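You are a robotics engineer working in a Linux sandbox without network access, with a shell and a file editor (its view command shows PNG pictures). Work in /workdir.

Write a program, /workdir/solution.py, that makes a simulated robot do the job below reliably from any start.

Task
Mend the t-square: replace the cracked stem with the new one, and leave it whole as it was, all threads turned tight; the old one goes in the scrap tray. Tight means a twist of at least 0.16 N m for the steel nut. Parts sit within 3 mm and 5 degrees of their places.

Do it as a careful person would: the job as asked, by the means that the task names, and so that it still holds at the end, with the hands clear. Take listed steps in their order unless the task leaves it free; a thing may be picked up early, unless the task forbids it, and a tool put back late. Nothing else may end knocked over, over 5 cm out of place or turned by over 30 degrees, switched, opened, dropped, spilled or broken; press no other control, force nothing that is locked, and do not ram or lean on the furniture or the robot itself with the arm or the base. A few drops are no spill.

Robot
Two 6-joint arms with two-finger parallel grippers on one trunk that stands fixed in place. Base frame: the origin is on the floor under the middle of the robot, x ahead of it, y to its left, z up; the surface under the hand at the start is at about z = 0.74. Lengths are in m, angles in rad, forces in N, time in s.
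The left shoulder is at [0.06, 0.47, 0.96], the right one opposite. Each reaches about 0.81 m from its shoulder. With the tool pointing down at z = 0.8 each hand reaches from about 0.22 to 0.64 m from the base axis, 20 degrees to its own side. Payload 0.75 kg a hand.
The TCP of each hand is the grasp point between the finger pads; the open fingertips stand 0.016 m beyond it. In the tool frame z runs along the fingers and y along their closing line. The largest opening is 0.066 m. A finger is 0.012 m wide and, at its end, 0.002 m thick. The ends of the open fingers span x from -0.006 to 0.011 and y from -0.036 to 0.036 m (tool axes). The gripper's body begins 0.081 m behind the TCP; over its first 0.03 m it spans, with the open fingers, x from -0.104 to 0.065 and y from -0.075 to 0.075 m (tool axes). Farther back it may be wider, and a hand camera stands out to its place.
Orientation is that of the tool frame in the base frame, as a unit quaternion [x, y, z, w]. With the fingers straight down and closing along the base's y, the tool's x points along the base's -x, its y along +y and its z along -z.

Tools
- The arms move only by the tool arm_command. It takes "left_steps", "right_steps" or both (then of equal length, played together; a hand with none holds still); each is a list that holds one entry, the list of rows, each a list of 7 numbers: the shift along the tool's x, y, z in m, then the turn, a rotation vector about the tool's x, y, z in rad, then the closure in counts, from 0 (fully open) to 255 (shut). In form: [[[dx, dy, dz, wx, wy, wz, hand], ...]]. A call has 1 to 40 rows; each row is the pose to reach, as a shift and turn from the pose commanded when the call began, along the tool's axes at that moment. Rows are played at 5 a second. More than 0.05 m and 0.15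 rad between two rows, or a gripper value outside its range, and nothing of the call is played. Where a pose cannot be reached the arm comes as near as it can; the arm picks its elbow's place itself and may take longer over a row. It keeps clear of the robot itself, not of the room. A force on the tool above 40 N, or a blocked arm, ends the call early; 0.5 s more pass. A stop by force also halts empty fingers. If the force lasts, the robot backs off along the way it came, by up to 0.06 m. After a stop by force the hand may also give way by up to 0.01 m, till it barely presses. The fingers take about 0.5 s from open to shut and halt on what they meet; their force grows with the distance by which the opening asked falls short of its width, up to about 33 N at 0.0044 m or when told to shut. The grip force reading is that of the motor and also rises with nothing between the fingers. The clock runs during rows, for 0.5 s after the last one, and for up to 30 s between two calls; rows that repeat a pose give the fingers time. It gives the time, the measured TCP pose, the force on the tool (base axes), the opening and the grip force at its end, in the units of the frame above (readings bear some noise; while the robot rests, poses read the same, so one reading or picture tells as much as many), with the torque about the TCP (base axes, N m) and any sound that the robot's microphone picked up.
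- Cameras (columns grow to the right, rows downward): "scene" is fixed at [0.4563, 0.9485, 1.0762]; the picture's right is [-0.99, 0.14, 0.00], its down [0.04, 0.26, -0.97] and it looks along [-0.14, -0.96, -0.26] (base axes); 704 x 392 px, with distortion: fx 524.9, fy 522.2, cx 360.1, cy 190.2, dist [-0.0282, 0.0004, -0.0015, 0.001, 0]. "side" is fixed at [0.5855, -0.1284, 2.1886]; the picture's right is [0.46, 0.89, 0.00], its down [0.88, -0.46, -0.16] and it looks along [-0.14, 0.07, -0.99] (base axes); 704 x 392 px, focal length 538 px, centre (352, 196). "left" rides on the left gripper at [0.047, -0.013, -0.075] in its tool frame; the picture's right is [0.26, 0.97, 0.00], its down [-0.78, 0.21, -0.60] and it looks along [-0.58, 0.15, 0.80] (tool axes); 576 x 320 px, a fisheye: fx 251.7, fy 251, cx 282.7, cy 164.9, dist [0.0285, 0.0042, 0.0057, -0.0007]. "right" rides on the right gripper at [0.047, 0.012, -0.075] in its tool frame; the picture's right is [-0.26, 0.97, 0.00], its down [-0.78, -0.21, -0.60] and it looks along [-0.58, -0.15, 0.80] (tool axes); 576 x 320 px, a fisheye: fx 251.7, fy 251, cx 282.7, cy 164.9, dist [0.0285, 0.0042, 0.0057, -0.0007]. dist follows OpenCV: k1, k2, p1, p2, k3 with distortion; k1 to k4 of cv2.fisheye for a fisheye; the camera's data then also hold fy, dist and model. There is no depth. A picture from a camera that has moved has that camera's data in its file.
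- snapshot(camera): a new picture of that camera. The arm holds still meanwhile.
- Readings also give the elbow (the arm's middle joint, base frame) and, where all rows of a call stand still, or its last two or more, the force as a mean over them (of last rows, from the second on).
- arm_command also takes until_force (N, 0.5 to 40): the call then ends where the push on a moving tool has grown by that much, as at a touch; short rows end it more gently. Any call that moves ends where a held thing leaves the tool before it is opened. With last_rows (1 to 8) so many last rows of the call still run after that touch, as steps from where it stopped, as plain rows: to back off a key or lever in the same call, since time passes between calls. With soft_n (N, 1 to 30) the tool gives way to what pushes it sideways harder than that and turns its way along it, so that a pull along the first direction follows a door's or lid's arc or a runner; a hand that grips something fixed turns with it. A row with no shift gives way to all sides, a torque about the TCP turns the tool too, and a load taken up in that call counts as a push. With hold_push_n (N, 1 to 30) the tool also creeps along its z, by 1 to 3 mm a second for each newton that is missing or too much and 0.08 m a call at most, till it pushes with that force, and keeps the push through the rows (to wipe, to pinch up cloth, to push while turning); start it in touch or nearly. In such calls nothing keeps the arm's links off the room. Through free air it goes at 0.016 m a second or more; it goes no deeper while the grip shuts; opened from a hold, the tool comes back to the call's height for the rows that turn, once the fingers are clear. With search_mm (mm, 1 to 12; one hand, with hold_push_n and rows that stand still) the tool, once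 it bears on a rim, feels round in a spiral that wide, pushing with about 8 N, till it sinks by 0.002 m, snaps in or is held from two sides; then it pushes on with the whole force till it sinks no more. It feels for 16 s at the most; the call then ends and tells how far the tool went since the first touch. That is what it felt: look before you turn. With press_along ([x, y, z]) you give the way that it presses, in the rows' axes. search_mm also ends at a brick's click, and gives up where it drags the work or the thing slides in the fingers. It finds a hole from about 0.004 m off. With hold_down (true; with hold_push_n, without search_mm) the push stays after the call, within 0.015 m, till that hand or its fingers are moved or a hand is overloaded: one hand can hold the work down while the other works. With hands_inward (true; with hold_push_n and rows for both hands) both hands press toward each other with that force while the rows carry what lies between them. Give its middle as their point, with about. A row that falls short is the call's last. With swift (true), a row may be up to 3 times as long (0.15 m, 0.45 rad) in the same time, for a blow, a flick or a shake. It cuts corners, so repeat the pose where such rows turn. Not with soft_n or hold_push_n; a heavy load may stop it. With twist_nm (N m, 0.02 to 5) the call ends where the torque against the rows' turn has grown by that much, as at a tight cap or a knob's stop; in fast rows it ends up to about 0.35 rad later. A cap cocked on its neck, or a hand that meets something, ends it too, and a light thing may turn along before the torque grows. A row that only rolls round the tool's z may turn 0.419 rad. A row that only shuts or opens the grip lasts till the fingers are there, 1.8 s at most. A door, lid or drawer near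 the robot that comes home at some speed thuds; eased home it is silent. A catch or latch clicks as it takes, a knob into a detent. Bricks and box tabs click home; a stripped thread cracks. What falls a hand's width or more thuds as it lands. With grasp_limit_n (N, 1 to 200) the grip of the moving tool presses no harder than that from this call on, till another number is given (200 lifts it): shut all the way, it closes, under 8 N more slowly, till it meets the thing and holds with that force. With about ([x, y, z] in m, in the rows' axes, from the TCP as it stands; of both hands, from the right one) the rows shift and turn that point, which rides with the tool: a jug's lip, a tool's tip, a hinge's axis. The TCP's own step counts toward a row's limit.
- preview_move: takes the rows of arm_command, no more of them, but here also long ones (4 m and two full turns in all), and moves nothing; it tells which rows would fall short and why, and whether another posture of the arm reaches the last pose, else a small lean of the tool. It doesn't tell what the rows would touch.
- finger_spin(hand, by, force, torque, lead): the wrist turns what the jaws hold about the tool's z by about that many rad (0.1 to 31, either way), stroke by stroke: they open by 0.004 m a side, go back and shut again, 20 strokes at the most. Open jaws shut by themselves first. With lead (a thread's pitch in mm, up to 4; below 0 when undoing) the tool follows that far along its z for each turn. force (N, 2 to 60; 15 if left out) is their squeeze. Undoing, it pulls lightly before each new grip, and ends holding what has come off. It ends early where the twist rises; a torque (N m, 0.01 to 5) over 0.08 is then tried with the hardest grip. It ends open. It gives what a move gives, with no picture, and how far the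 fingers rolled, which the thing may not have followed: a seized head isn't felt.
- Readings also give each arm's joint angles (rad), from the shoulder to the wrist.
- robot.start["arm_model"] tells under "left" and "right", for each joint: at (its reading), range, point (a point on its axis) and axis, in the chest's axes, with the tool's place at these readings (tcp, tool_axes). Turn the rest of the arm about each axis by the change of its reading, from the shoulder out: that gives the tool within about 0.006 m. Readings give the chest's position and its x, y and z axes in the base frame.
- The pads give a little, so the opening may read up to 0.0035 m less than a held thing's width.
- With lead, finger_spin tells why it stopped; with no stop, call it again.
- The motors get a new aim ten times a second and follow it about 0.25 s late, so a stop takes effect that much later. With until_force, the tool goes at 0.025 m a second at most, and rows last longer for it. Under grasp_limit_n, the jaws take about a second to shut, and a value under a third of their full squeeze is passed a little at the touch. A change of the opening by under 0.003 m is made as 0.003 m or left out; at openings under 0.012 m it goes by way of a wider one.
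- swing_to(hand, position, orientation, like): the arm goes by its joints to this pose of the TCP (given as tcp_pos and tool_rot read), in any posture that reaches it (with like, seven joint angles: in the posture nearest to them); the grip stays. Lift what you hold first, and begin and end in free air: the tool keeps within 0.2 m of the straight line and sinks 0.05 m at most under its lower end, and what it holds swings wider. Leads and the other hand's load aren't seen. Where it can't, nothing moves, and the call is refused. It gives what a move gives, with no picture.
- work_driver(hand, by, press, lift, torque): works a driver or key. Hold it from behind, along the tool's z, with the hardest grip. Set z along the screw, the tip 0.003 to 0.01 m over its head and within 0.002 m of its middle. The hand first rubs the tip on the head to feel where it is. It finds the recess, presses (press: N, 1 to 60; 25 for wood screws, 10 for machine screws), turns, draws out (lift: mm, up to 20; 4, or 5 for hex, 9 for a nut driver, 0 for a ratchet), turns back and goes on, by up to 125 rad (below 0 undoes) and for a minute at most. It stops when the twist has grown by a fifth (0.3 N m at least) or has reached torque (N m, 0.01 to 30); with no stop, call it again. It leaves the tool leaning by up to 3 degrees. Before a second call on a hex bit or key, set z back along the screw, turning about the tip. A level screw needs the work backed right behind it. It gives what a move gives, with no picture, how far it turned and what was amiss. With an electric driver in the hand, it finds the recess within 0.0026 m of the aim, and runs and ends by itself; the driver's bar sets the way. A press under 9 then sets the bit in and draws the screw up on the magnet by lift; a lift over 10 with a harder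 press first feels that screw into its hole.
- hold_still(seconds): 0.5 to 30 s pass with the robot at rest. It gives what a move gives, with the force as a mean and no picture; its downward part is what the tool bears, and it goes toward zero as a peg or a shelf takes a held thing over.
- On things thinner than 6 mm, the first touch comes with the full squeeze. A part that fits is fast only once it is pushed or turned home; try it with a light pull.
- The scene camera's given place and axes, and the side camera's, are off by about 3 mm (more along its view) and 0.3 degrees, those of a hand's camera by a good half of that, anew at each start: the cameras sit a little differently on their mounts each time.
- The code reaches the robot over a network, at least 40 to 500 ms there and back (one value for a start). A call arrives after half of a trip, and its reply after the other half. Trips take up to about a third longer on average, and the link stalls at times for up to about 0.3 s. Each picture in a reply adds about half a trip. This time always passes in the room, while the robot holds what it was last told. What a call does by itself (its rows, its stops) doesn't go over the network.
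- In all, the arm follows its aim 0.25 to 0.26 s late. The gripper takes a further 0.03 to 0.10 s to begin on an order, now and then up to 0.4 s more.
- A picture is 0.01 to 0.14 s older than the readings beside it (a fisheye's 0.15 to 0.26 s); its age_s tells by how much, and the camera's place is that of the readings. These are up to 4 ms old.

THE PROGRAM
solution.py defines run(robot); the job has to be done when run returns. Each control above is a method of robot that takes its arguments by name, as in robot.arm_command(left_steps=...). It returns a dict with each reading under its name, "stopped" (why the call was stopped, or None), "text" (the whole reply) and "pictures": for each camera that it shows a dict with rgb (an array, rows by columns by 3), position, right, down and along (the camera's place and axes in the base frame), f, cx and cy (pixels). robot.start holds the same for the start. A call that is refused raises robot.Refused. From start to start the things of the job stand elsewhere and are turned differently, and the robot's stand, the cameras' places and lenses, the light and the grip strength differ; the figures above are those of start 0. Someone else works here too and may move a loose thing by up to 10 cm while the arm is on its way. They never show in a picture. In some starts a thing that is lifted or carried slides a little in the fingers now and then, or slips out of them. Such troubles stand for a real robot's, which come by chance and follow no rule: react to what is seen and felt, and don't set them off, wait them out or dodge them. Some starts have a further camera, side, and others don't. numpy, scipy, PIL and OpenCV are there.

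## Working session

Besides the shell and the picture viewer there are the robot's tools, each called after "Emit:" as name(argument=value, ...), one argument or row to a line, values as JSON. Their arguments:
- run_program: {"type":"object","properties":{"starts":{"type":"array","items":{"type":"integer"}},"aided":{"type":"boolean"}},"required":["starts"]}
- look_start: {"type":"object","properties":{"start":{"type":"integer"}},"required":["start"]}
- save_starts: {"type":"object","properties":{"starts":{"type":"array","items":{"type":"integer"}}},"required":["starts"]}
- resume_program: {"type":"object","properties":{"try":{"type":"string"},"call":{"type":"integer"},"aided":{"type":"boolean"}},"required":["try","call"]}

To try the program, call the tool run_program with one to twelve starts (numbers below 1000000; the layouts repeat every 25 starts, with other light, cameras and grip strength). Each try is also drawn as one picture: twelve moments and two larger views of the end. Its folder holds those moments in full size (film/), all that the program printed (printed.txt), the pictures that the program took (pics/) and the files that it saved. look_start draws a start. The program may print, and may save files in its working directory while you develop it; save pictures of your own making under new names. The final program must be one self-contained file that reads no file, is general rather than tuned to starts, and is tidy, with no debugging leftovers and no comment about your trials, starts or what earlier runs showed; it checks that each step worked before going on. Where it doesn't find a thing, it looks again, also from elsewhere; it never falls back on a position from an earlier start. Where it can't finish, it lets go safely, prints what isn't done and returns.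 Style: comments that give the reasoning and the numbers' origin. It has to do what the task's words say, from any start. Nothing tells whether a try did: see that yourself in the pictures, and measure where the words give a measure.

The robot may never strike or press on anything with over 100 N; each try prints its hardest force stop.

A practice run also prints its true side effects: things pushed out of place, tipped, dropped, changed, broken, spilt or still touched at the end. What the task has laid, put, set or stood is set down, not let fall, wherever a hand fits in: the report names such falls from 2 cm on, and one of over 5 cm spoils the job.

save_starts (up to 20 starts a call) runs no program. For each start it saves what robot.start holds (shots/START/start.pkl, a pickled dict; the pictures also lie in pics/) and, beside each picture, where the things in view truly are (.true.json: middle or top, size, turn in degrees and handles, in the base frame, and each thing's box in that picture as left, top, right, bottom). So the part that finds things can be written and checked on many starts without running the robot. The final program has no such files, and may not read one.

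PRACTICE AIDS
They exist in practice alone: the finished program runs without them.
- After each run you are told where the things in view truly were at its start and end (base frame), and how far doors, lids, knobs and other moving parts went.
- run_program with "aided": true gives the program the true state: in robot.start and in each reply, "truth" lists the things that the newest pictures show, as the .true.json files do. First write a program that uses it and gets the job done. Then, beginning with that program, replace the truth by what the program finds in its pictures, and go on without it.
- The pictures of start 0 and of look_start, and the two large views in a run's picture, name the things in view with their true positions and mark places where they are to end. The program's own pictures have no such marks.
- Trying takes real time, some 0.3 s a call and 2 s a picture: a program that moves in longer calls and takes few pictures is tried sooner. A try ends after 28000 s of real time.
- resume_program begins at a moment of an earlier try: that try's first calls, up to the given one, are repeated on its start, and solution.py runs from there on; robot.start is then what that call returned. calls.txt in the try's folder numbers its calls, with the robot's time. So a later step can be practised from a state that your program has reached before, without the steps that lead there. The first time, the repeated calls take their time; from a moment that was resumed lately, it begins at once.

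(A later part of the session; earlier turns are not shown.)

```bash
cd /workdir && cat parts/80_job.py
```

```text
# ---------------------------------------------------------------- the job

class Job(Hands):
    THREAD = 6 * MM  # a nut rises this far before it is free, 1 mm a turn
    TRIES = 8

    def __init__(self, robot):
        super().__init__(robot)
        self.slid = pose()  # how far the jig has been drawn from where it stood

    # ---- getting ready

    def survey(self):
        """Finds jig, tray and board, and where the mat is bare."""
        for arm in (self.right, self.left):
            arm.go(pose((0.34, np.sign(arm.chain.shoulder[1]) * 0.23, MAT + 0.28), downward(0)))
        for thing, y in ((self.jig, 0.05), (self.tray, 0.3), (self.board, -0.35)):
            if not thing.known:
                self.find(thing, (0.45, y))
        # Once both hands have seen the jig, each knows where the other is.
        middle = apply(self.where(self.jig), (0.14, 0, 0))
        for point in ((middle[0] - 0.05, min(middle[1], -0.12)), (0.36, 0.35), (0.36, 0.1)):
            view = self.look_out([[*point, MAT]], 0.24)
            self.look(view, self.jig)
            self.chart(view)
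        self.stand_by(self.right)

    def put_off(self, item):
        """A fallen nut that is not found or got at may lie under the old stem; it waits till that is gone."""
        return (item in self.nuts and item.missed > 1 and item.undone > self.THREAD
                and self.old.holder is not self.tray)

    def find_all(self):
        for item in self.things + self.parts:
            if (item.lost if item in self.parts else not item.known) and not self.put_off(item):
                self.find(item)

    def in_reach(self, jig, spare):
        """Whether the left hand gets to both nuts upright, as it must to turn them."""
        places = [apply(jig, nut.home[:3, 3] + UP * up) for nut in self.nuts for up in (0.02, 0.05)]
        return all(self.left.reaches(pose(place, downward(0)), spare) for place in places)

    def bring_jig_near(self):
        """Draws the jig nearer if a nut is out of reach, by the least that will do."""
        jig = self.where(self.jig)
        if self.in_reach(jig, self.SPARE):
            return
        # Drawn sideways at its head, a plate turns about a point 0.7 of its length away.
        pivot = pose((0.21, 0, 0))
        moves = sorted(((a, x, y) for a in np.arange(-24, 25, 2) * DEG for x in np.arange(-0.1, 0.101, 0.01)
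                        for y in np.arange(-0.06, 0.061, 0.01)), key=lambda m: np.hypot(0.21 * m[0], 2 * np.hypot(*m[1:])))
        rim = Shape([box(-47, 327, -102, 102, 0, 1, "plate")]).points  # the plate and 12 mm around it
        for move in moves:
            at = lambda share: jig @ pivot @ flat_pose(share * move[1], share * move[2], 0, share * move[0]) @ inverse(pivot)
            if (self.in_reach(at(1), 3 * self.SPARE)
                    and not any(self.height_at(apply(at(share), rim))[1].any() for share in (0.5, 1))):
                return self.slide_jig(at(1))
        raise Setback("the nuts are out of reach")

    def slide_jig(self, goal):
        """Takes the jig by the two stop blocks at the near end of the head and slides it along the mat."""
        arm, jig = self.left, self.jig
        for part in self.held_by(arm):
            self.set_aside(arm, part)
        goal = inverse(self.where(jig)) @ goal
        grips = [pinch((0, side * 0.058, PLATE_TOP + 4 * MM), -side * np.pi / 2, lean * DEG, 1.5 * MM)
                 for lean in (0, 10, 20, 30) for side in (-1, 1)]
        grip = next((grip for grip in grips if all(arm.reaches(raised(self.where(jig) @ T @ grip, up), self.SPARE)
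                                                   for T in (pose(), goal) for up in (0, 0.07))), None)
        if grip is None:
            raise Setback("the setting jig is out of reach")
        self.travel(arm, raised(self.where(jig) @ grip, 0.035))
        arm.jaws(OPENING)
        for _ in range(2):
            self.check(arm, jig)
            arm.go(self.where(jig) @ grip, speed=0.04)
        arm.settle(self.where(jig) @ grip)
        arm.jaws(0)
        if abs(arm.opening - 0.053) > 0.003:  # the blocks' outer faces are 54 mm apart
            raise Setback("the fingers did not get hold of the setting jig")
        self.check(arm, jig)
        goal, beyond = self.where(jig) @ goal, np.zeros(6)
        for tries in range(5):
            before = self.where(jig)
            hold = inverse(before) @ arm.tool
            way = gap(arm.tool, goal @ hold)
            note("slide", way[:2] * 1e3, way[5] / DEG, arm.reply["left_force"], arm.reply["left_ft_torque"], tr("setting jig"))  # DEV
            if np.linalg.norm(way[:2]) < 2 * MM and abs(way[5]) < 1.5 * DEG:
                break
            # The drag holds the soft joints back, so what they fell short is added to the aim.
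            beyond += way * [1, 1, 0, 0, 0, 0.3] * (tries > 0)
            arm.go(shifted(goal @ hold, np.clip(beyond, -0.015, 0.015)), speed=0.025, free=False)
            self.map.move(jig, arm.tool @ inverse(hold))
            self.map.loosen(jig, 3 * MM, 2 * DEG)
            self.check(arm, jig)
            self.slid = self.where(jig) @ inverse(before) @ self.slid
        arm.jaws(OPENING)
        arm.rise(0.04, speed=0.06)
        self.map.loosen(jig, 1 * MM, 1 * DEG)
        self.check(arm, jig)

    def put_jig_back(self):
        if np.abs(self.slid - pose()).max() > 0:
            self.slide_jig(inverse(self.slid) @ self.where(self.jig))

    # ---- the nuts

    def put_by(self, nut):
        """Stands a loose nut upright on a free spot; one that has toppled, in up to three goes."""
        arm = self.left
        for _ in range(4):
            self.take(arm, nut)
            if arm.upright:
                arm.wind(0)
            self.set_aside(arm, nut)
            if not nut.lost:
                return
            self.find(nut)
        raise Setback(f"the {nut.name} cannot be stood up")

    def grip_on_stud(self, nut, start, inset=0.0):
        """Winds the open hand to `start` and takes a nut on its stud. Gives its rise over the seat.

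        With `inset` the nut comes that much nearer to the pads' middle, off the wrist's axis.
        """
        arm = self.left
        over = lambda: pose(self.where(nut)[:3, 3] + UP * self.NUT_GRIP, downward(heading(arm.tool))) @ pose((-inset, 0, 0))
        if np.linalg.norm((over() - arm.tool)[:3, 3]) > 0.008 or not arm.upright:
            self.travel(arm, raised(self.where(nut) @ self.nut_grips(nut)[0], 0.025))
        arm.jaws(NUT_WIDTH + 0.02)
        # As the wrist winds back, the fingertips sweep over the strip.
        clearance = arm.tool[2, 3] - TIP - MAT - NUT_SEAT
        if clearance < 4 * MM:
            arm.rise(6 * MM - clearance, speed=0.04)
        arm.wind(start)
        if (arm.tool - over())[2, 3] > 0.012:
            self.check(arm, self.jig)
            arm.go(raised(over(), 2 * MM), speed=0.04)
        nut.sure = False
        self.map.loosen(self.jig, 0.7 * MM, 0.3 * DEG)  # turning a nut may shift the jig a little
        if not self.see(self.check(arm, self.jig), nut, leeway((0.3, 0.3, 1), 0.3)):
            raise self.lose(nut)
        rise = float(np.clip((nut.place - nut.home)[2, 3], 0, self.THREAD))
        nut.place = raised(nut.home, rise)
        arm.settle(over())
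        rep(arm, "grip", self.where(nut))  # DEV
        # The head lies loose between low blocks, and a hand that crept upward would lift it out.
        self.shut_on(arm, nut, press=3 * MM)
        return rise

    def remove_nut(self, nut):
        arm, stroke = self.left, STROKE / (2 * np.pi) * MM
        for _ in range(14):
            if not nut.on_studs:
                break
            rise = self.grip_on_stud(nut, STROKE / 2)
            arm.roll(-STROKE)
            nut.place = raised(nut.home, min(rise + stroke, self.THREAD))
            # The turns count only as far as the pictures show that the nut has followed.
            nut.undone = min(nut.undone, rise + MM) + stroke
            note("undo", rise * 1e3, nut.undone * 1e3, tr("steel nut"))  # DEV
            if nut.undone > self.THREAD + 0.3 * MM:
                self.take_over(arm, nut, pose(UP * self.NUT_GRIP, downward(heading(arm.tool) - yaw_of(self.where(nut)))))
        else:
            raise Setback(f"the {nut.name} does not come off")
        if not self.put_off(nut):
            self.put_by(nut)

    def fit_nut(self, nut):
        arm = self.left
        if not nut.on_studs:
            self.take(arm, nut)
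            if -nut.place[2, 2] < np.cos(8 * DEG):  # askew in the fingers, it could not be turned
                self.put_by(nut)
                self.take(arm, nut)
            self.put_on(arm, nut, NUT_SEAT + self.THREAD)
        for _ in range(14):
            rise = self.grip_on_stud(nut, -STROKE / 2)
            # The stop on twist comes late in fast rows, so the last turns are made at half speed.
            free = arm.roll(STROKE, rate=0.4 if rise > 1.8 * MM else 0.2, twist_nm=0.1)
            turned = arm.rolled + STROKE / 2
            rise -= turned / (2 * np.pi) * MM
            nut.place = raised(nut.home, max(rise, 0))
            rep(arm, "stroke to %.2f" % (rise * 1e3), self.where(self.jig)); note(tr("steel nut"))  # DEV
            if not free and rise > 2 * MM:
                arm.roll(-min(turned + 0.2, STROKE))  # it binds well above its seat: ease it back
            elif not free and self.tighten(nut):
                break
        else:
            raise Setback(f"the {nut.name} did not come tight")
        arm.jaws(NUT_WIDTH + 0.012)
        arm.rise(0.03, speed=0.08)
        self.confirm(nut, 4 * MM)  # its height shows less well from here than it did between the fingers

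    def tighten(self, nut):
        """Turns a seated nut on in small steps; True if it took more than the 0.16 N m asked for.

        The reading holds about 0.04 N m of the wrist's own friction and 0.025 of noise, so the
        mean of two should reach 0.28. A weak gripper slips before that, with a peak each time the
        pads ride over one of the nut's twelve corners; then two fresh grips have to reach 0.21.
        """
        arm, peaks = self.left, []
        for _ in range(4):
            self.grip_on_stud(nut, -0.3, inset=2 * MM)
            start, twists = arm.tool, [0.0]
            for _ in range(14):  # 0.2 rad to take up the give, and a twelfth of a turn
                arm.roll(0.05)
                twists.append(arm.reply[arm.side + "_ft_torque"][2])
                # Slipping pads also wander, and would come off the nut in the end.
                way = (arm.tool - start)[:3, 3]
                if np.mean(twists[-2:]) > 0.28 or np.linalg.norm(way[:2]) > 2.5 * MM or way[2] > 1.5 * MM:
                    break
            peaks.append(np.convolve(twists, [0.5, 0.5]).max())
            note("tighten", twists, way * 1e3, tr("steel nut"))  # DEV
            if peaks[-1] > 0.28 or sum(peak > 0.21 for peak in peaks) >= 2:
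                return True
            if peaks[-1] < 0.14:  # it is not on its seat after all
                break
        return False

    def confirm(self, part, within):
        """Makes sure by a picture that a part sits down on its seat."""
        if not self.see(self.check(self.left, self.jig), part, leeway((0.5, 0.5, 2), (2, 1, 0.5))):
            raise self.lose(part)
        note("confirm", part.name, (part.place - part.home)[:3, 3] * 1e3)  # DEV
        off = (part.place - part.home)[:3, 3]
        if max(np.linalg.norm(off[:2]), off[2]) > within:
            raise Setback(f"the {part.name} is not down on its seat")
        part.place, part.sure = part.home, True

    # ---- strip and stems

    def remove_strip(self):
        self.take(self.left, self.strip)
        self.set_aside(self.left, self.strip)

    def fit_strip(self):
        self.take(self.left, self.strip)
        if abs(self.strip.place[0, 3]) > 0.014 or self.strip.place[0, 2] > 0.15:  # held too far off for the studs
            self.remove_strip()
            self.take(self.left, self.strip)
        self.put_on(self.left, self.strip, STRIP_SEAT)
        self.left.rise(0.035, speed=0.08)
        self.confirm(self.strip, 2.5 * MM)

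    def scrap_old_stem(self):
        arm, stem = self.left, self.old
        inside = lambda: (np.abs(apply(inverse(self.where(self.tray)), self.outline(stem))) < [0.182, 0.067, 0.02]).all()
        if stem.missed > 1 and stem.holder is not arm and inside():  # it has slipped in, out of the fingers' reach
            return self.hand_to(stem, self.tray)
        # The tail points away from the robot, and the stem's middle goes to the tray's.
        way = 0 if np.cos(yaw_of(self.where(self.tray))) > 0 else np.pi
        place = flat_pose(0, 0, TRAY_FLOOR, way) @ pose((-0.134, 0, 0))
        self.take(arm, stem, self.head_grips() + self.fallen_grips(arm, stem, 0, self.where(self.tray) @ place))
        self.lay_stem(arm, stem, self.tray, place, 5 * MM)  # the fingertips stand out below the stem
        if not inside():
            raise Setback("the cracked stem does not lie inside the scrap tray")

    def hand_over(self):
        """The right hand fetches the new stem by its tail and holds it out for the left."""
        left, right, stem = self.left, self.right, self.new
        if stem.holder is not right and self.choose(right, stem, self.tail_grips()) is None:
            # It has fallen so that its tail cannot be had, and first goes back on its board.
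            place = pose(UP * BOARD_SEAT)
            self.stand_by(left)
            self.take(right, stem, self.fallen_grips(right, stem, np.pi, self.where(self.board) @ place))
            self.lay_stem(right, stem, self.board, place, 1 * MM)
        grip = self.head_grips()[0]
        meeting = flat_pose(0.42, 0.15, MAT + 0.07, -np.pi / 2)  # both arms reach it with room to spare
        self.travel(left, pose((0, 0.08, 0.08)) @ meeting @ grip)
        left.jaws(OPENING)
        self.take(right, stem, self.tail_grips())
        right.go(meeting @ inverse(stem.place))
        self.see_held(self.snap(right), stem)
        place = stem.place
        for height, shift, angle in ((0.05, 8, 3), (0.02, 2, 1), (0, 1, 1)):
            T = raised(self.where(stem) @ grip, height)
            left.go(T, speed=0.08 if height else 0.04)
            if not self.see(self.snap(left), stem, leeway(shift, angle, (0.08, 0, 0))):
                stem.place = place
                raise Setback("the left hand does not see the new stem")
        left.settle(self.where(stem) @ grip)
        self.shut_on(left, stem)
        self.take_over(left, stem, grip)
        right.jaws(OPENING)
        right.rise(0.04, speed=0.15)
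        self.stand_by(right)

    def fit_new_stem(self):
        arm, stem = self.left, self.new
        for nut in self.nuts:
            if not nut.sure:
                self.put_by(nut)
        if stem.holder is self.right or stem.holder is not arm and self.choose(arm, stem, self.head_grips()) is None:
            self.hand_over()
        self.take(arm, stem)
        self.put_on(arm, stem, STEM_SEAT)
        arm.rise(0.045, speed=0.08)
        self.confirm(stem, 2.5 * MM)

    # ---- the whole

    def steps(self):
        first, second = self.nuts
        return [("take off the first nut", lambda: self.remove_nut(first)),
                ("take off the second nut", lambda: self.remove_nut(second)),
                ("take off the clamp strip", self.remove_strip),
                ("lay the cracked stem in the scrap tray", self.scrap_old_stem),
                ("fit the new stem", self.fit_new_stem),
                ("fit the clamp strip", self.fit_strip),
                ("screw the first nut tight", lambda: self.fit_nut(first)),
                ("screw the second nut tight", lambda: self.fit_nut(second))]

    def attempt(self, *actions):
        """Does some actions in a row, and all of them again after a setback. True once they are done."""
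        for tries in range(self.TRIES):
            try:
                if tries:
                    self.recover()
                for action in actions:
                    action()
                return True
            except (Setback, self.robot.Refused) as setback:
                print(f"setback: {setback}")
                note("SETBACK", setback)  # DEV
        return False

    def let_go(self):
        """Sets down whatever is still held, and takes both hands away."""
        for arm in (self.left, self.right):
            for part in self.held_by(arm):
                self.lay_down(arm, part)
            self.stand_by(arm)
            arm.jaws(OPENING)

    def work(self):
        undone = self.steps()
        resumed = hasattr(self, "step"); undone = undone[getattr(self, "step", 0):]  # DEV
        if resumed: self.survey = lambda: None  # DEV
        if self.attempt(self.survey):
            self.__dict__.pop("survey", None); self.step = 8 - len(undone); checkpoint(self, "s%d" % self.step)  # DEV
            while undone and self.attempt(self.find_all, self.bring_jig_near, undone[0][1]):
                undone.pop(0)
                self.step = 8 - len(undone); checkpoint(self, "s%d" % self.step)  # DEV
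        missing = [name for name, _ in undone]
        if not self.attempt(self.let_go if undone else self.find_all, self.put_jig_back):
            missing.append("put the setting jig back")
        if not self.attempt(self.let_go):
            missing.append("take the hands away")
        print("not done: " + "; ".join(missing) if missing else "the t-square is mended")


def run(robot):
    Job(robot).work()
```

```bash
cd /workdir && cat parts/60_eyes.py parts/20_models.py
```

```text
# ---------------------------------------------------------------- the parts, and looking at them

class Part:
    """A part of the t-square. `place` is its pose on its holder: a Thing, an Arm or the mat (None)."""

    def __init__(self, name, shape, width, holder, place, home=None):
        self.name, self.shape, self.width = name, shape, width
        self.holder, self.place = holder, place
        self.home = place if home is None else home  # its pose on the jig in the whole t-square
        self.sure = True  # its place is so well known that it helps to find its holder
        self.on_studs = home is None
        self.lost = False
        self.flat = True  # it is known to lie level
        self.missed = 0  # how often it could not be found, or not be got at
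        self.undone = 0.0  # of a nut: how far it has been turned up its thread

    @property
    def known(self):
        return not self.lost and (not isinstance(self.holder, Thing) or self.holder.known)


# How a fallen part may lie, level and tilted, in steps that a fit's leeway spans.
ATTITUDES = {
    STEM: ([np.eye(3)], []),
    STRIP: ([np.eye(3)], turn(np.array([(0, 90, 0), (0, 60, 0), (0, 30, 0), (0, -60, 0), (0, -30, 0),
                                        (20, 0, 0), (-20, 0, 0)]) * DEG)),
    NUT: (turn([(0, 0, 0), (np.pi, 0, 0)]),
          [turn(turn(UP * a) @ (tilt * DEG, 0, 0)) for tilt, count in ((25, 6), (52, 9), (90, 15), (128, 9), (155, 6))
           for a in np.arange(count) * 2 * np.pi / count]),
}


def leeway(shift, angle, point=(0, 0, 0)):
    """Covariance of a pose in its own axes, from mm and degrees about one of its points."""
    A = carry_over(pose(point))
    return A @ spread(np.array(shift) * MM, np.array(angle) * DEG) @ A.T


class Bench:
    """What is known of the work, and the hand cameras that keep it up to date."""

    # Shares of the expected edges that show. A third or so lines up with something by chance,
    # and the wider the search, the more; shade and glare hide up to half of them.
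    GONE, FOUND, SURE = 0.33, 0.5, 0.62

    CELL = 3 * MM  # of the chart, which covers all that the left hand reaches
    CHART = np.stack(np.meshgrid(np.arange(0.2, 0.7, CELL), np.arange(-0.2, 0.65, CELL), [MAT], indexing="ij"), -1)[:, :, 0]

    def __init__(self, robot):
        self.robot = robot
        self.bare = np.zeros(self.CHART.shape[:2], bool)
        self.left, self.right = Arm(robot, "left"), Arm(robot, "right")
        self.map = Map([self.left, self.right])
        self.jig = self.map.add("setting jig", JIG)
        self.tray = self.map.add("scrap tray", TRAY)
        self.board = self.map.add("spare stem board", BOARD)
        self.things = [self.jig, self.tray, self.board]
        self.old = Part("cracked stem", STEM, STEM_WIDTH, self.jig, pose(UP * STEM_SEAT))
        self.new = Part("new stem", STEM, STEM_WIDTH, self.board, pose(UP * BOARD_SEAT), self.old.home)
        self.strip = Part("clamp strip", STRIP, STRIP_WIDTH, self.jig, pose(UP * STRIP_SEAT))
        self.nuts = [Part(name, NUT, NUT_WIDTH, self.jig, pose((0, y, NUT_SEAT)))
                     for name, y in (("first nut", -STUD_Y), ("second nut", STUD_Y))]
        self.parts = [self.old, self.new, self.strip] + self.nuts

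    def where(self, item):
        if item is None:
            return pose()
        if isinstance(item, Arm):
            return item.tool
        if isinstance(item, Part):
            return self.where(item.holder) @ item.place
        return self.map.pose(item)

    def hand_to(self, part, holder):
        """The part stays where it is, but moves with another holder from now on."""
        part.place = inverse(self.where(holder)) @ self.where(part)
        part.holder, part.sure, part.on_studs = holder, False, False

    def lose(self, part):
        self.hand_to(part, None)
        part.lost, part.flat = True, False
        return Setback(f"the {part.name} is not where it was")

    def regain(self, part):
        """Notes that a part has been found again; it may turn out to be on its studs still."""
        part.lost = False
        seen = inverse(self.where(self.jig)) @ self.where(part)
        askew = tilt_of(seen) > 20 * DEG or abs(yaw_of(seen)) > 4 * DEG and part not in self.nuts
        if np.linalg.norm((seen - part.home)[:2, 3]) < 4 * MM and seen[2, 3] < STUD_TOP and not askew:
            part.holder, part.on_studs, part.flat = self.jig, True, True
            part.place = pose(np.r_[part.home[:2, 3], max(seen[2, 3], part.home[2, 3])])

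    def held_by(self, arm):
        return [part for part in self.parts if part.holder is arm]

    def height_at(self, points, without=()):
        """How high over the mat things stand at these places, and whether tray or board is there."""
        eye = np.r_[points[:, :2].mean(0), MAT + 100]
        rays = unit(np.c_[points[:, :2], np.full(len(points), MAT)] - eye)
        height, taken = np.zeros(len(points)), np.zeros(len(points), bool)
        for item in self.things + self.parts:
            if item.known and item not in [*without, *self.held_by(self.left), *self.held_by(self.right)]:
                depth = item.shape.hit(pose(-eye) @ self.where(item), rays)[0]
                height = np.maximum(height, 100 + depth * rays[:, 2])
                taken |= np.isfinite(depth) & (item in (self.tray, self.board))
        return height, taken

    # ---- pictures

    def snap(self, arm):
        view = View(self.robot.snapshot(camera=arm.side)["pictures"][arm.side])
        self.map.drift(arm)
        if arm.mount is None:
            # The camera sits some mm off its given place; the fingers' outline shows how.
            arm.mount = inverse(view.pose) @ arm.read
            found = fit(lambda T: finger_edges(view, T, arm.opening), arm.mount, spread(2 * MM, 0.12 * DEG))
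            note("mount", found.support, inverse(found.T)[:3, 3] * 1e3)  # DEV
            if found.support > self.FOUND:
                arm.mount = found.T
        view.arm, view.hidden = arm, finger_mask(view, arm.mount, arm.opening)
        return view

    @staticmethod
    def camera(view):
        """From base axes to those of a picture's camera."""
        return view.arm.mount @ inverse(view.arm.tool)

    def scenery(self, view, without):
        """Shapes and poses, in camera axes, of all else that lies about."""
        return [(item.shape, self.camera(view) @ self.where(item))
                for item in self.things + self.parts if item not in without and item.known]

    def match(self, view, shape, T, covariance, without):
        """Fits a shape among the others; pose and covariance are in camera axes."""
        others = self.scenery(view, without)
        how = fit if shape in (NUT, STRIP) else fit_long
        return how(lambda T: visible_edges(view, shape, T, others, view.hidden), T, covariance)

    def loaded(self, thing):
        """A thing's shape together with the parts on it, and those parts."""
        riders = [part for part in self.parts if part.holder is thing and part.sure]
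        return Group([(thing.shape, pose())] + [(part.shape, part.place) for part in riders]), riders

    def measure(self, view, thing):
        shape, riders = self.loaded(thing)
        T, _, covariance = self.map.expect(view.arm, thing)
        return self.match(view, shape, T, covariance, [thing] + riders)

    def look(self, view, thing):
        """Corrects the map by a picture of a thing. False if it has gone; a poor view tells nothing."""
        found = near = self.measure(view, thing)
        if near.expected >= 50 and near.support <= self.FOUND:
            covariance = self.map.covariance.copy()
            self.map.loosen(thing, 8 * MM, 2 * DEG)
            self.map.doubt(view.arm, 2 * MM, 1 * DEG, view.arm.q)
            found = self.measure(view, thing)
            if found.support <= self.SURE:
                found, self.map.covariance = near, covariance
        b = inverse(self.where(thing)) @ view.arm.tool  # DEV
        if found.support > self.FOUND and found.count >= 25:
            self.map.correct(view.arm, thing, found)
        a = inverse(self.where(thing)) @ view.arm.tool  # DEV
        note("look", thing.name, "%.2f e%.2f %d/%d" % (found.support, found.endwise, found.count, found.expected), "WIDE" * (found is not near), gap(b, a)[:3] * 1e3, gap(b, a)[3:] / DEG, "off", view.arm.offset / DEG); keep(view, thing.name, found)  # DEV
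        return found.expected < 50 or found.support > self.GONE

    def see(self, view, part, covariance, widen=(3,)):
        """Corrects a part's place by a picture; `covariance` is its leeway in its own axes.

        True if the part shows, False if it is not there, None if the view is too dark to tell.
        """
        T = self.camera(view) @ self.where(part)
        covariance = carry_over(T) @ covariance @ carry_over(T).T
        found = self.match(view, part.shape, T, covariance, [part])
        for scale in widen:
            if found.support < 0.7:
                # A wider search has more chances to fit by luck, so it has to be clearly better.
                wider = self.match(view, part.shape, T, scale**2 * covariance, [part])
                if wider.share > max(found.share + 0.1, self.FOUND):
                    found = wider
        d = step_of(inverse(T) @ found.T); note("see", part.name, "%.2f %.2f %.2f e%.2f %d" % (found.support, found.share, found.missing, found.endwise, found.count), d[:3] * 1e3, d[3:] / DEG); keep(view, part.name, found)  # DEV
        if found.support > self.FOUND:
            part.place = part.place @ inverse(T) @ found.T
            return True
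        return False if found.missing > self.GONE else None

    def chart(self, view):
        """Notes where a picture shows the bare mat: there is table, and nothing stands on it."""
        pixels = view.project(apply(self.camera(view), self.CHART))
        clear = view.inside(pixels) & (view.sample(view.hidden, pixels) == 0)
        self.bare |= clear & (colours_at(view, pixels, clear)[..., 0] > 0.6)

    def candidates(self, view, shape, tops, count):
        """Likely poses of a shape's top at some heights over the mat, the likeliest first."""
        pixels = np.stack(np.meshgrid(np.arange(view.width), np.arange(view.height)), -1).reshape(-1, 2)
        view.blocked = view.hidden.copy()
        for part in self.held_by(view.arm):
            depth = part.shape.hit(view.arm.mount @ part.place, view.rays(pixels))[0]
            view.blocked += np.isfinite(depth).reshape(view.hidden.shape)
        found = [entry for top in tops for entry in likely_poses(view, self.camera(view), shape, MAT + top, count)]
        return [T for _, T in sorted(found, key=lambda entry: -entry[0])]

    def spot_thing(self, view, thing, final):
        """Searches a whole picture for a thing and puts it on the map, for good if `final`."""
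        best = (0, None, None)
        for T in self.candidates(view, self.loaded(thing)[0], [0.02], 4):
            self.map.sighted(view.arm, thing, T)
            found = self.measure(view, thing)
            note("spot", thing.name, T[:2, 3], "%.0f" % (yaw_of(T) / DEG), "%.2f %.2f %d %d" % (found.support, found.endwise, found.count, found.evidence))  # DEV
            if found.count >= 60 and found.support > self.FOUND and not (final and min(found.support, found.endwise + 0.15) < self.SURE):
                best = max(best, (found.evidence, found, T), key=lambda entry: entry[0])
        score, found, T = best
        if score:
            self.map.sighted(view.arm, thing, T)
            if final:
                self.map.correct(view.arm, thing, found)
            keep(view, thing.name, found)  # DEV
        return score > 0

    def fallen_places(self, view, part):
        """Level poses near which a picture suggests a lost part, the likeliest first."""
        shape, top = part.shape, part.shape.points[:, 2].max()
        twins = [apply(self.where(other), shape.middle) for other in self.parts if other.shape is shape and other.known]
        # It may lie on anything from the mat to the studs' tops.
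        for T in self.candidates(view, shape, top + np.linspace(2 * MM, STUD_TOP, 5), 10):
            T = raised(T, -top)
            gaps = self.gaps(part, T)
            if (gaps.min() < 8 * MM and gaps.max() > top - 8 * MM
                    and all(np.linalg.norm(twin - apply(T, shape.middle)) > 0.015 for twin in twins)):
                yield T

    def spot_part(self, view, part):
        """Searches a whole picture for a part that may lie anywhere, and any way up. Gives the fit's merit."""
        shape = part.shape
        if shape is not STEM:
            # The strip's round ends look just like a nut, so edges that are accounted for are left out.
            edges = visible_edges(view, Group(self.scenery(view, [part])), pose())
            for pixel, along in zip(edges.pixels, edges.along):
                cv2.polylines(view.hidden, [np.rint([pixel - 3 * along, pixel + 3 * along]).astype(np.int32)], False, 1, 2)
        level, tilted = ATTITUDES[shape]
        middle = lambda found: apply(inverse(self.camera(view)) @ found.T, shape.middle)
        attempts = lambda T, turns: [(T, self.fit_fallen(view, part, self.resting(view, part, T @ about(shape.middle, R)), 3, 9))
                                     for R in turns]
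        tried = [(T, self.fit_fallen(view, part, T @ about(shape.middle, R), 2, 2 if np.ptp(self.gaps(part, T)) < 0.016 else 7))
                 for T in islice(self.fallen_places(view, part), 14) for R in level]
        if not any(found.merit > 0.7 * found.count > 30 for _, found in tried):
            # Tilted, its outline still matches the level one in part, some mm off its true place.
            last = self.where(part)
            last = pose(apply(last, shape.middle), turn(UP * np.arctan2(-last[0, 1], last[1, 1]))) @ pose(-shape.middle)
            best_first = lambda: sorted(tried, key=lambda entry: -entry[1].evidence)
            mixed = [T for both in zip(tried, best_first()) for T, _ in both]
            for T in self.apart(view, shape, [last] + mixed, 6):
                tried += attempts(T, tilted[::2])
            for T in self.apart(view, shape, [shifted(T, middle(found) - apply(T, shape.middle)) for T, found in best_first()], 3):
                tried += attempts(T, [*level, *tilted])
        fits = [found for _, found in tried]
        best = max(fits, key=lambda found: found.merit)
        for f in sorted(fits, key=lambda f: -f.merit)[:1]: note("spot", part.name, f.text)  # DEV
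        self.fits = fits  # DEV
        if best.merit < 12:
            return 0
        keep(view, part.name, best)  # DEV
        T = inverse(self.camera(view)) @ best.T
        # The strip looks the same from both ends; it will have turned the lesser way.
        T = T @ flat_pose(0, 0, 0, np.pi * (part is self.strip and T[:3, 0] @ part.place[:3, 0] < 0))
        # Lying nearly level on something, it lies level.
        lean = np.cross(T[:3, 2], UP * np.sign(T[2, 2]))
        flat = T @ about(shape.middle, turn(lean @ T[:3, :3]))
        drop = np.percentile(self.gaps(part, flat), 6)
        part.flat = np.linalg.norm(lean) < 6 * DEG and abs(drop) < 4 * MM
        part.place = raised(flat, -drop) if part.flat else T
        return best.merit

    def apart(self, view, shape, poses, count):
        """The first few of some poses that lie on different lines of sight."""
        chosen = []
        for T in poses:
            sight = unit(apply(self.camera(view) @ T, shape.middle))
            if len(chosen) < count and all(np.linalg.norm(sight - other) > 0.05 for other, _ in chosen):
                chosen.append((sight, T))
        return [T for _, T in chosen]

    def resting(self, view, part, T):
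        """A pose moved along the camera's line of sight till the part just touches what is beneath it."""
        sight = unit(apply(T, part.shape.middle) - inverse(self.camera(view))[:3, 3])
        for _ in range(2):
            T = shifted(T, -sight / sight[2] * np.percentile(self.gaps(part, T), 3))
        return T

    def fit_fallen(self, view, part, T, shift, tilt):
        """Fits a part near a pose, with a leeway in mm and degrees, and weighs the fit's merit."""
        shape, guess = part.shape, self.camera(view) @ T
        loose = leeway(2 * shift, (tilt, tilt / 3, 3), shape.middle) if shape is STEM else leeway(shift, (tilt, tilt, 3), shape.middle)
        # The search has given the line of sight much better than the distance along it.
        A, sight = carry_over(guess), np.r_[unit(apply(guess, shape.middle)), 0, 0, 0] * 5 * MM
        found = self.match(view, shape, guess, A @ loose @ A.T + np.outer(sight, sight), [part])
        gaps = self.gaps(part, inverse(self.camera(view)) @ found.T)
        # It has to rest on something without being sunk in it, but for a stud through a hole.
        if (found.weakest > self.FOUND and gaps.min() < 7 * MM and np.percentile(gaps, 8) > -6 * MM
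                and not self.red(view, apply(found.T, shape.skin))):
            # A true outline shows to about 87 %, one matched by chance to 45 %, so a miss weighs twice
            # as much as a hit. The nut mirrors the room and has no excuse in the shade.
            found.merit = found.count * (3 - 2 / (found.share if shape is NUT else found.support))
        found.believed = found.merit > 12  # DEV
        T = found.at = inverse(self.camera(view)) @ found.T; found.text = "%s yaw %.0f tilt %.0f %.2f %.2f w%.2f n%d ev%.0f gap %.0f %.0f %s %s" % (np.round(apply(inverse(self.where(self.jig)) @ T, shape.middle) * 1e3), yaw_of(T) / DEG, tilt_of(T) / DEG, found.support, found.share, found.weakest, found.count, found.evidence, gaps.min() * 1e3, np.percentile(gaps, 8) * 1e3, "m%.0f" % found.merit, "BELIEVED" * int(found.believed))  # DEV
        return found

    @staticmethod
    def red(view, points):
        """Whether the picture is red at some points: the tray's walls have an outline like the strip's."""
        pixels = view.project(points)[None]
        return colours_at(view, pixels, view.inside(pixels))[0, :, 3].mean() > 0.5

    def gaps(self, part, T):
        """How far the points of a part at T would be over what lies beneath them."""
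        skin = apply(T, part.shape.skin)
        return skin[:, 2] - MAT - self.height_at(skin, [part])[0]


# ---------------------------------------------------------------- shapes of the things

# Colours in full light. Only their ratios count, so exposure and colour cast drop out.
COLOURS = {
    "mat": (127, 156, 130), "plate": (205, 205, 205), "board": (180, 184, 180),
    "maple": (235, 200, 150), "ebony": (55, 50, 48), "walnut": (115, 75, 55),
    "block": (220, 180, 115), "strip": (50, 50, 52), "steel": (190, 190, 185),
    "collar": (180, 180, 175), "brass": (215, 180, 100), "hole": (30, 25, 20), "tray": (200, 70, 65), "finger": (40, 40, 40),
}
LOG_COLOUR = {name: np.log(np.array(rgb, float)) for name, rgb in COLOURS.items()}
SIDE_SHADE = np.log(0.65)  # the lamps hang overhead, so upright faces are the darker ones


class Prism:
    """An upright convex prism; outline (counter-clockwise) and heights are given in mm."""

    def __init__(self, outline, low, high, material, pitch=4.0):
        self.outline = np.array(outline, float) * MM
        self.low, self.high, self.material, self.pitch = low * MM, high * MM, material, pitch * MM

    def planes(self):
        along = np.roll(self.outline, -1, 0) - self.outline
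        normal = unit(np.c_[along[:, 1], -along[:, 0], np.zeros(len(along))])
        offset = (normal[:, :2] * self.outline).sum(1)
        return np.vstack([normal, UP, -UP]), np.r_[offset, self.high, -self.low]

    def rims(self):
        """Points and tangents along the upper and the lower rim."""
        points, tangents = [], []
        for a, b in zip(self.outline, np.roll(self.outline, -1, 0)):
            length = np.linalg.norm(b - a)
            count = max(1, int(round(length / max(self.pitch, length / 40))))
            for share in (np.arange(count) + 0.5) / count:
                for z in (self.high, self.low) if self.high - self.low > MM else (self.high,):
                    points.append(np.r_[a + share * (b - a), z])
                    tangents.append(np.r_[(b - a) / length, 0])
            if self.material == "steel":  # a nut may be seen from the side, where its flanks are its outline
                points += [np.r_[a, z] for z in np.linspace(self.low, self.high, 5)[1:-1]]
                tangents += [UP] * 3
        return np.array(points), np.array(tangents)


def box(x0, x1, y0, y1, low, high, material, pitch=4.0):
    x0, x1 = sorted((x0, x1))
    y0, y1 = sorted((y0, y1))
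    return Prism([(x0, y0), (x1, y0), (x1, y1), (x0, y1)], low, high, material, pitch)


def disc(x, y, radius, low, high, material, sides=24):
    a = np.arange(sides) * 2 * np.pi / sides
    r = radius / np.cos(np.pi / sides)
    return Prism(np.c_[x + r * np.cos(a), y + r * np.sin(a)], low, high, material)


class Shape:
    """A rigid thing made of prisms, with points along its rims to look for in pictures."""

    def __init__(self, prisms):
        self.prisms = prisms
        self.planes = [p.planes() for p in prisms]
        rims = [p.rims() for p in prisms]
        self.points = np.vstack([r[0] for r in rims])
        self.tangents = np.vstack([r[1] for r in rims])
        self.owner = np.concatenate([np.full(len(r[0]), k) for k, r in enumerate(rims)])

    def hit(self, T, rays):
        """Distance and log colour at which the camera's rays meet this shape, posed at T."""
        eye, rays = inverse(T)[:3, 3], rays @ T[:3, :3]
        depth, colour = np.full(len(rays), np.inf), np.zeros((len(rays), 3))
        which = np.full(len(rays), -1)
        for k, (normal, offset) in enumerate(self.planes):
            rate = rays @ normal.T + 1e-12
            t = (offset - normal @ eye) / rate
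            entries = np.where(rate < 0, t, -np.inf)
            enter, leave = entries.max(1), np.where(rate > 0, t, np.inf).min(1)
            first = (enter < leave) & (enter > 0) & (enter < depth)
            upright = entries[first].argmax(1) < len(offset) - 2
            depth[first], which[first] = enter[first], k
            colour[first] = LOG_COLOUR[self.prisms[k].material] + SIDE_SHADE * upright[:, None]
        return depth, colour, which

    @cached_property
    def middle(self):
        return (self.points.min(0) + self.points.max(0)) / 2

    @cached_property
    def skin(self):
        """Points all over top and underside, too close together for a stud to fit between them."""
        lines = [np.arange(a.min() + 2 * MM, a.max() - MM, 4 * MM) for a in self.points.T[:2]]
        grid, points = np.stack(np.meshgrid(*lines, [0.0]), -1).reshape(-1, 3), []
        for eye in (100 * UP, -100 * UP):
            depth = self.hit(pose(-eye), unit(grid - eye))[0]
            points.append(eye + depth[depth < np.inf, None] * unit(grid - eye)[depth < np.inf])
        return np.vstack(points)


def pair(make):
    return make(1) + make(-1)


def hole(x, y, radius, top, sides=16):
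    return disc(x, y, radius, top - 0.1, top + 0.02, "hole", sides)


def rounded_bar(radius, reach, low, high, material):
    a = np.linspace(0, np.pi, 9)
    end = np.c_[radius * np.cos(a), reach + radius * np.sin(a)]
    return Prism(np.vstack([end, -end]), low, high, material, pitch=2.5)


# The parts' sizes in mm, measured in close pictures. The jig's frame has its origin on the mat
# under the middle of the two studs, x along the stem toward its tail, z up. Stem, strip and nut
# have theirs in their lower faces, at the middle of their holes.
STUD_Y, STUD_TOP, PLATE_TOP = 32 * MM, 51 * MM, 14 * MM
STEM_SEAT, STRIP_SEAT, NUT_SEAT = 28 * MM, 33 * MM, 41 * MM
BOARD_SEAT, TRAY_FLOOR = 20 * MM, 4 * MM
STEM_WIDTH, STRIP_WIDTH, NUT_WIDTH = 44 * MM, 24 * MM, 23 * MM
STEM_HEIGHT, STRIP_HEIGHT, NUT_HEIGHT = 5 * MM, 8 * MM, 13 * MM
JIG = Shape(
    [box(-35, 315, -90, 90, 0, 14, "plate"), box(-18, 18, -75, 75, 14, 27.3, "walnut"),
     box(245, 265, -30, 30, 14, 28, "block")]
    + pair(lambda s: [box(-14, 14, s * 75.5, s * 84, 14, 22, "block"),
                      box(18.4, 27, s * 44, s * 72, 14, 22, "block"),
                      box(-27, -18.4, s * 44, s * 72, 14, 22, "block"),
                      disc(0, s * 32, 3, 28, 50.7, "brass", 12)]))
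STEM = Shape(
    [Prism([(-18, -46), (18, -46), (36, -22), (36, 22), (18, 46), (-18, 46)], 0, 5, "maple"),
     box(36, 286, -19.2, 19.2, 0, 5, "maple"), hole(268, 0, 3.5, 5)]
    + pair(lambda s: [box(36, 281, s * 19.2, s * 22, 0, 5, "ebony"), hole(0, s * 32, 3.3, 5)]))
STRIP = Shape([rounded_bar(12, 35, 0, 8, "strip")] + pair(lambda s: [hole(0, s * 32, 3.3, 8)]))
TRAY = Shape([box(-182, 182, -67, 67, 0, 4, "tray")]
             + pair(lambda s: [box(-185, 185, s * 67, s * 70, 0, 30, "tray"),
                               box(s * 182, s * 185, -70, 70, 0, 30, "tray")]))
BOARD = Shape([box(-26, 294, -55, 55, 0, 8, "board"), box(29, 39, -32, 32, 8, 20, "block"),
               box(229, 239, -32, 32, 8, 20, "block")])
NUT = Shape([disc(0, 0, 12.1, 4, 12.5, "steel", 36), hole(0, 0, 3.2, 12.5, 20),  # the knurled ring
             disc(0, 0, 6.9, 0, 4, "collar", 16), hole(0, 0, 3.2, 0.08, 20)])

# Straight stretches of the +y finger's outline in the tool frame, shut (mm): two ends, a point
# inside the finger, and how many points to look at. Triangulated from the jaws' known travel.
FINGER_LINES = [((-2.64, 0.3, 14), (-25.02, 6.45, -48), (8, 4, -20), 20),
                ((8.4, 3.23, 15), (15.02, 17.31, -18), (3, 3, 0), 14),
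                ((6, 0, 16.87), (-2, 0, 16.28), (3, 2, 10), 5),
                ((24.26, 13, -43), (25.03, 22, -43), (20, 17, -50), 5)]
# Corners of a finger's blade and of its knuckle, for the part of the picture that they hide.
FINGER_HULLS = [[(8.4, 0, 17), (8.4, 3.3, 17), (-2.6, 0, 16.5), (-25, 6, -48), (19, 26, -38),
                 (-15, 27, -55), (19, 5, -38)],
                [(-25, 6, -48), (0, 5, -75), (17, 27, -75), (25, 27, -53), (25, 26, -42),
                 (25, 7, -45), (19, 26, -38), (-15, 27, -55)]]
TIP = 16 * MM  # the fingertips stand this far beyond the TCP
```

```bash
cd /workdir && cat harness.py fs.py; ls runs | tail -30; ls runs/032_start14
```

```text
# ======== development harness (not part of the final program)
import pickle,io,base64,zlib
LOG=[]
class Spy:
    def __init__(s,robot,n=0): s.r=robot; s.start=robot.start; s.Refused=robot.Refused; s.n=n; s.last=robot.start; s.seen=robot.start.get('truth',[])
    def __getattr__(s,name):
        def call(**kw):
            r=getattr(s.r,name)(**kw); s.n+=1; s.last=r
            if r.get('truth'): s.seen=r['truth']
            for l in extra(r):
                if l and not l.startswith(QUIET): note('TEXT',name,l[:200])
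            LOG.append((s.n,name,kw,r)); return r
        return call
SPY=None
QUIET=('taken',)
def tr(*names):
    return [(t['name'][:9],t['centre'],t['yaw'],t['tilt']) for t in SPY.seen if t['name'] in names and 'centre' in t]
def extra(r):
    return [l for l in r['text'].split('\n') if not any(l.startswith(k) for k in ('left_','right_','chest','time','left joints','right joints'))]
def note(*a): print(f'[{SPY.n}]',*a,file=open('notes.txt','a'))
def rep(arm,tag,frame=None):
    r=arm.reply; T=arm.tool if frame is None else inverse(frame)@arm.tool
    note(f'{tag} t={r["time"]} tcp',np.round(T[:3,3]*1e3,1),'tilt',np.round(T[:2,2]/DEG,1),'j6 %.2f'%arm.q[5],'w',arm.opening,'F',r.get(arm.side+'_mean force',r[arm.side+'_force']),'Mz',r[arm.side+'_ft_torque'][2],'g',r[arm.side+'_grasp_force'],r['stopped'] or '',extra(r) or '')
class P(pickle.Pickler):
    def persistent_id(s,o):
        if o is SPY: return 'SPY'
        if isinstance(o,type) and globals().get(o.__name__) is o and o.__module__==P.__module__: return o.__name__
        if isinstance(o,Shape):
            for k,v in globals().items():
                if v is o: return k
class U(pickle.Unpickler):
    def persistent_load(s,k): return globals()[k]
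def checkpoint(job,name):
    b=io.BytesIO(); P(b,protocol=2).dump((SPY.n,job)); open(f'cp_{name}.pkl','wb').write(b.getvalue()); note('checkpoint',name)
KEEP=[]
def keep(V,name,f):
    KEEP.append((SPY.n,name,V.rgb.astype(np.uint8) if not KEEP or KEEP[-1][0]!=SPY.n else KEEP[-1][2],{k:v for k,v in V.__dict__.items() if k not in('rgb','log','arm','hidden')},V.arm.mount,V.arm.opening,f.T,(f.edges.pixels,f.found) if f.count else None))
RESUME=None
def run(robot):
    global SPY
    np.set_printoptions(precision=2,suppress=True,linewidth=200)
    SPY=Spy(robot); pickle.dump({k:v for k,v in robot.start.items() if k!='pictures'},open('start.pkl','wb'))
    try:
        if RESUME:
            SPY.n,job=U(io.BytesIO(zlib.decompress(base64.b64decode(RESUME)))).load()
        else: job=Job(SPY)
        job.work()
    except Exception as e:
        import traceback; note(traceback.format_exc()); print('FAILED',SPY.n,repr(e))
    finally: pickle.dump([(n,a,k,{x:y for x,y in r.items() if x!='pictures'}) for n,a,k,r in LOG],open('log.pkl','wb')); pickle.dump(KEEP,open('keep.pkl','wb'))
import pickle,glob,sys,numpy as np
np.set_printoptions(precision=1,suppress=True,linewidth=200)
L=pickle.load(open('runs/032_start14/log.pkl','rb'))
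for n,a,k,r in L[27:38]:
    if a=='arm_command': print(n,len(k['left_steps'][0]),np.array(k['left_steps'][0][-1])*[1e3,1e3,1e3,1,1,1,1],np.array(r['left_tcp_pos'])*1e3,'F',r['left_force'],'M',r['left_ft_torque'],'w',r['left_gripper_width'],'g',r['left_grasp_force'],'j',r['left_joint angles'][6],[(t['name'][:6],t['centre'],t['yaw'],t['tilt']) for t in r.get('truth',[]) if 'walnut' in t['name'] and 'centre' in t])
print()
for d in sorted(glob.glob('runs/02[89]_*')+glob.glob('runs/03[0-2]_*')):
    L=[e for e in pickle.load(open(d+'/log.pkl','rb')) if e[1]=='arm_command' and 'left_steps' in e[2]]
    S=[i for i,(n,a,k,r) in enumerate(L) if abs(k['left_steps'][0][-1][5]+5.8)<1e-6 and k['left_steps'][0][-1][6]==255]
    if not S: continue
    i=S[0]; p=lambda j:np.array(L[j][3]['left_tcp_pos'])*1e3
    dz=[(p(j)-p(j-1))[2] for j in S]
    print(d[5:],'shut',p(i-1)-p(i-2),'stroke',p(i)-p(i-1),'Fz %.1f %.1f'%(L[i-1][3]['left_force'][2],L[i][3]['left_force'][2]),'g',L[i-1][3]['left_grasp_force'],'w',L[i-1][3]['left_gripper_width'],'all dz %.1f..%.1f'%(min(dz),max(dz)))
028_start113
028_start114
028_start115
028_start117
028_start118
028_start119
029_start101
029_start106
029_start120
029_start121
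029_start122
029_start123
029_start124
029_start138
029_start142
029_start143
030_start13
030_start19
030_start20
030_start22
031_start13
031_start14
031_start21
031_start22
031_start23
031_start24
032_start14
032_start16
032_start17
032_start18
calls.txt
cp_s4.pkl
cp_s5.pkl
film
film.png
keep.pkl
log.pkl
notes.txt
pics
printed.txt
solution.py
start.pkl
```

```bash
cd /workdir && head -90 runs/032_start14/notes.txt | cut -c1-230
```

```text
[4] mount 0.8470588235294118 [ 45.95 -11.37 -71.03]
[4] spot setting jig [0.55 0.17] -56 0.78 0.91 423 661
[4] spot setting jig [ 0.71 -0.07] 124 0.35 0.19 221 -57
[4] spot setting jig [0.58 0.11] -52 0.40 0.18 243 -50
[4] spot setting jig [ 0.75 -0.11] 128 0.33 0.13 228 -121
[6] spot setting jig [0.55 0.16] -52 0.81 0.79 539 925
[6] spot setting jig [ 0.72 -0.06] 128 0.46 0.15 231 16
[6] spot setting jig [ 0.75 -0.1 ] 128 0.40 0.06 189 -62
[6] spot setting jig [0.51 0.21] -52 0.81 0.79 538 927
[8] spot scrap tray [0.57 0.37] 8 0.82 0.78 106 165
[8] spot scrap tray [0.58 0.37] -172 0.80 0.75 104 157
[8] spot scrap tray [0.62 0.37] 8 0.82 0.76 106 162
[8] spot scrap tray [0.63 0.37] -172 0.34 0.02 43 -46
[10] spot scrap tray [0.58 0.37] 8 0.89 0.77 126 188
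[10] spot scrap tray [0.58 0.37] -172 0.89 0.77 126 190
[10] spot scrap tray [0.53 0.36] -172 0.86 0.78 122 184
[10] spot scrap tray [0.63 0.38] 8 0.88 0.76 125 185
[12] mount 0.9885057471264368 [ 47.1   10.57 -73.57]
[12] spot spare stem board [ 0.65 -0.25] -176 0.78 0.75 249 313
[12] spot spare stem board [ 0.39 -0.27] 4 0.43 0.20 134 6
[12] spot spare stem board [ 0.32 -0.28] 4 0.58 0.07 155 51
[12] spot spare stem board [ 0.61 -0.25] -176 0.78 0.74 248 310
[14] spot spare stem board [ 0.66 -0.24] -176 0.72 0.68 385 422
[14] spot spare stem board [ 0.39 -0.26] 4 0.47 0.18 238 50
[14] spot spare stem board [ 0.61 -0.25] -176 0.73 0.68 385 424
[14] spot spare stem board [ 0.34 -0.26] 4 0.54 0.17 277 109
[16] look setting jig 0.80 e0.89 292/386  [-1.43 -4.16 -3.38] [ 0.14  0.04 -0.99] off [-0.94 -0.73  0.78  2.09 -1.42 -1.57]
[18] look setting jig 0.64 e0.63 143/208  [-6.27 -8.38 -3.87] [ 0.02  0.33 -0.32] off [-0.41  0.15 -1.45 -0.18  3.5  -0.24]
[20] look setting jig 0.71 e0.76 408/588  [ 4.94 -0.62 -2.23] [-0.31 -0.15  0.75] off [-0.75  0.97 -2.19  0.14  3.26 -0.28]
[21] checkpoint s4
[25] look setting jig 0.82 e0.81 229/295  [ 2.87 -0.7  -0.22] [ 0.14 -0.07  0.08] off [-0.51  1.21 -2.61  0.02  3.32  0.26]
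[27] look setting jig 0.75 e0.74 145/209  [-0.23 -0.45  0.31] [ 0.12  0.04 -0.42] off [-0.44  1.09 -2.44 -0.1   3.27  0.23]
[27] see first nut 0.92 0.92 0.08 e0.91 58 [ 0.04 -0.04  0.38] [-0.01 -0.01  0.  ]
[31] grip t=65.4 tcp [-0.2  0.5 19.5] tilt [-0.7  0.4] j6 -2.89 w 0.043 F [1.5, -2.2, -0.1] Mz -0.02 g 0.0  
[33] TEXT arm_command stopped in row 15 (left hand): the held thing left the tool; the commanded pose is now the measured one
[33] SETBACK the left arm did not get there (stopped in row 15 (left hand): the held thing left the tool; the commanded pose is now the measured one)
[40] look setting jig 0.24 e0.17 39/219  [0. 0. 0.] [0. 0. 0.] off [-0.44  1.09 -2.44 -0.1   3.27  0.23]
[40] SETBACK the setting jig is not where it was
[44] spot setting jig [0.54 0.18] -52 0.39 0.42 247 137
[44] spot setting jig [ 0.73 -0.04] 132 0.33 0.23 138 -40
[44] spot setting jig [ 0.77 -0.09] 132 0.40 0.16 151 2
[44] spot setting jig [0.58 0.13] -48 0.19 0.11 119 -334
[46] spot setting jig [0.55 0.18] -56 0.41 0.34 166 50
[46] spot setting jig [ 0.71 -0.05] 124 0.37 0.36 116 18
[46] spot setting jig [ 0.74 -0.1 ] 124 0.36 0.10 97 -26
[46] spot setting jig [0.51 0.23] -56 0.27 0.09 104 -132
[48] spot setting jig [0.55 0.18] -56 0.57 0.40 217 165
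[48] spot setting jig [ 0.7  -0.05] 124 0.61 0.53 146 112
[48] spot setting jig [ 0.73 -0.09] 124 0.57 0.17 117 45
[48] spot setting jig [0.48 0.28] -56 0.36 0.08 121 -44
[50] spot setting jig [0.54 0.18] -48 0.37 0.37 250 67
[50] spot setting jig [ 0.73 -0.02] 132 0.32 0.19 169 -82
[50] spot setting jig [ 0.77 -0.07] 132 0.34 0.14 161 -62
[50] spot setting jig [ 0.8  -0.13] 128 0.27 0.19 122 -83
[52] spot setting jig [0.54 0.18] -52 0.45 0.36 240 116
[52] spot setting jig [ 0.7  -0.05] 124 0.24 0.17 62 -70
[52] spot setting jig [ 0.74 -0.1 ] 124 0.29 0.12 57 -53
[52] spot setting jig [ 0.63 -0.06] 100 0.13 0.17 39 -126
[54] spot setting jig [0.54 0.18] -52 0.43 0.40 271 139
[54] spot setting jig [ 0.73 -0.03] 132 0.27 0.21 153 -115
[54] spot setting jig [ 0.78 -0.09] 132 0.30 0.12 181 -150
[54] spot setting jig [0.59 0.12] -48 0.22 0.11 161 -341
[56] spot setting jig [0.54 0.18] -52 0.35 0.43 258 117
[56] spot setting jig [ 0.73 -0.03] 132 0.17 0.33 115 -159
[56] spot setting jig [ 0.66 -0.22] -172 0.39 0.32 49 8
[56] spot setting jig [ 0.8  -0.09] 136 0.20 0.13 137 -250
[58] spot setting jig [0.54 0.18] -52 0.37 0.41 234 94
[58] spot setting jig [ 0.71 -0.05] 124 0.29 0.35 165 -28
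[58] spot setting jig [ 0.78 -0.09] 132 0.30 0.20 147 -80
[58] spot setting jig [0.59 0.11] -48 0.19 0.10 136 -395
[60] spot setting jig [0.54 0.18] -56 0.64 0.58 322 458
[60] spot setting jig [ 0.7  -0.05] 124 0.39 0.45 90 27
[60] spot setting jig [ 0.73 -0.1 ] 124 0.35 0.08 74 -42
[60] spot setting jig [0.51 0.22] -52 0.30 0.27 137 -68
[62] spot setting jig [0.55 0.18] -48 0.41 0.41 268 138
[62] spot setting jig [ 0.72 -0.02] 132 0.26 0.21 136 -112
[62] spot setting jig [ 0.77 -0.07] 132 0.34 0.14 160 -64
[62] spot setting jig [ 0.8  -0.13] 128 0.30 0.12 133 -99
[64] spot setting jig [0.54 0.18] -52 0.35 0.38 242 55
[64] spot setting jig [ 0.71 -0.05] 124 0.21 0.32 139 -136
[64] spot setting jig [ 0.7  -0.23] -176 0.06 0.04 11 -106
[64] spot setting jig [ 0.41 -0.25] 4 0.35 0.12 65 -13
[66] spot setting jig [ 0.7  -0.05] 124 0.30 0.11 78 -63
[66] spot setting jig [0.55 0.18] -56 0.41 0.35 177 59
[66] spot setting jig [ 0.73 -0.1 ] 124 0.34 0.05 64 -51
[66] spot setting jig [0.76 0.71] 164 0.01 0.04 3 -131
[68] spot setting jig [0.55 0.18] -56 0.41 0.51 256 227
[68] spot setting jig [ 0.74 -0.02] 136 0.28 0.26 161 -78
[68] spot setting jig [ 0.78 -0.05] 136 0.27 0.15 142 -110
[68] spot setting jig [ 0.7  -0.06] 116 0.21 0.22 117 -163
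```

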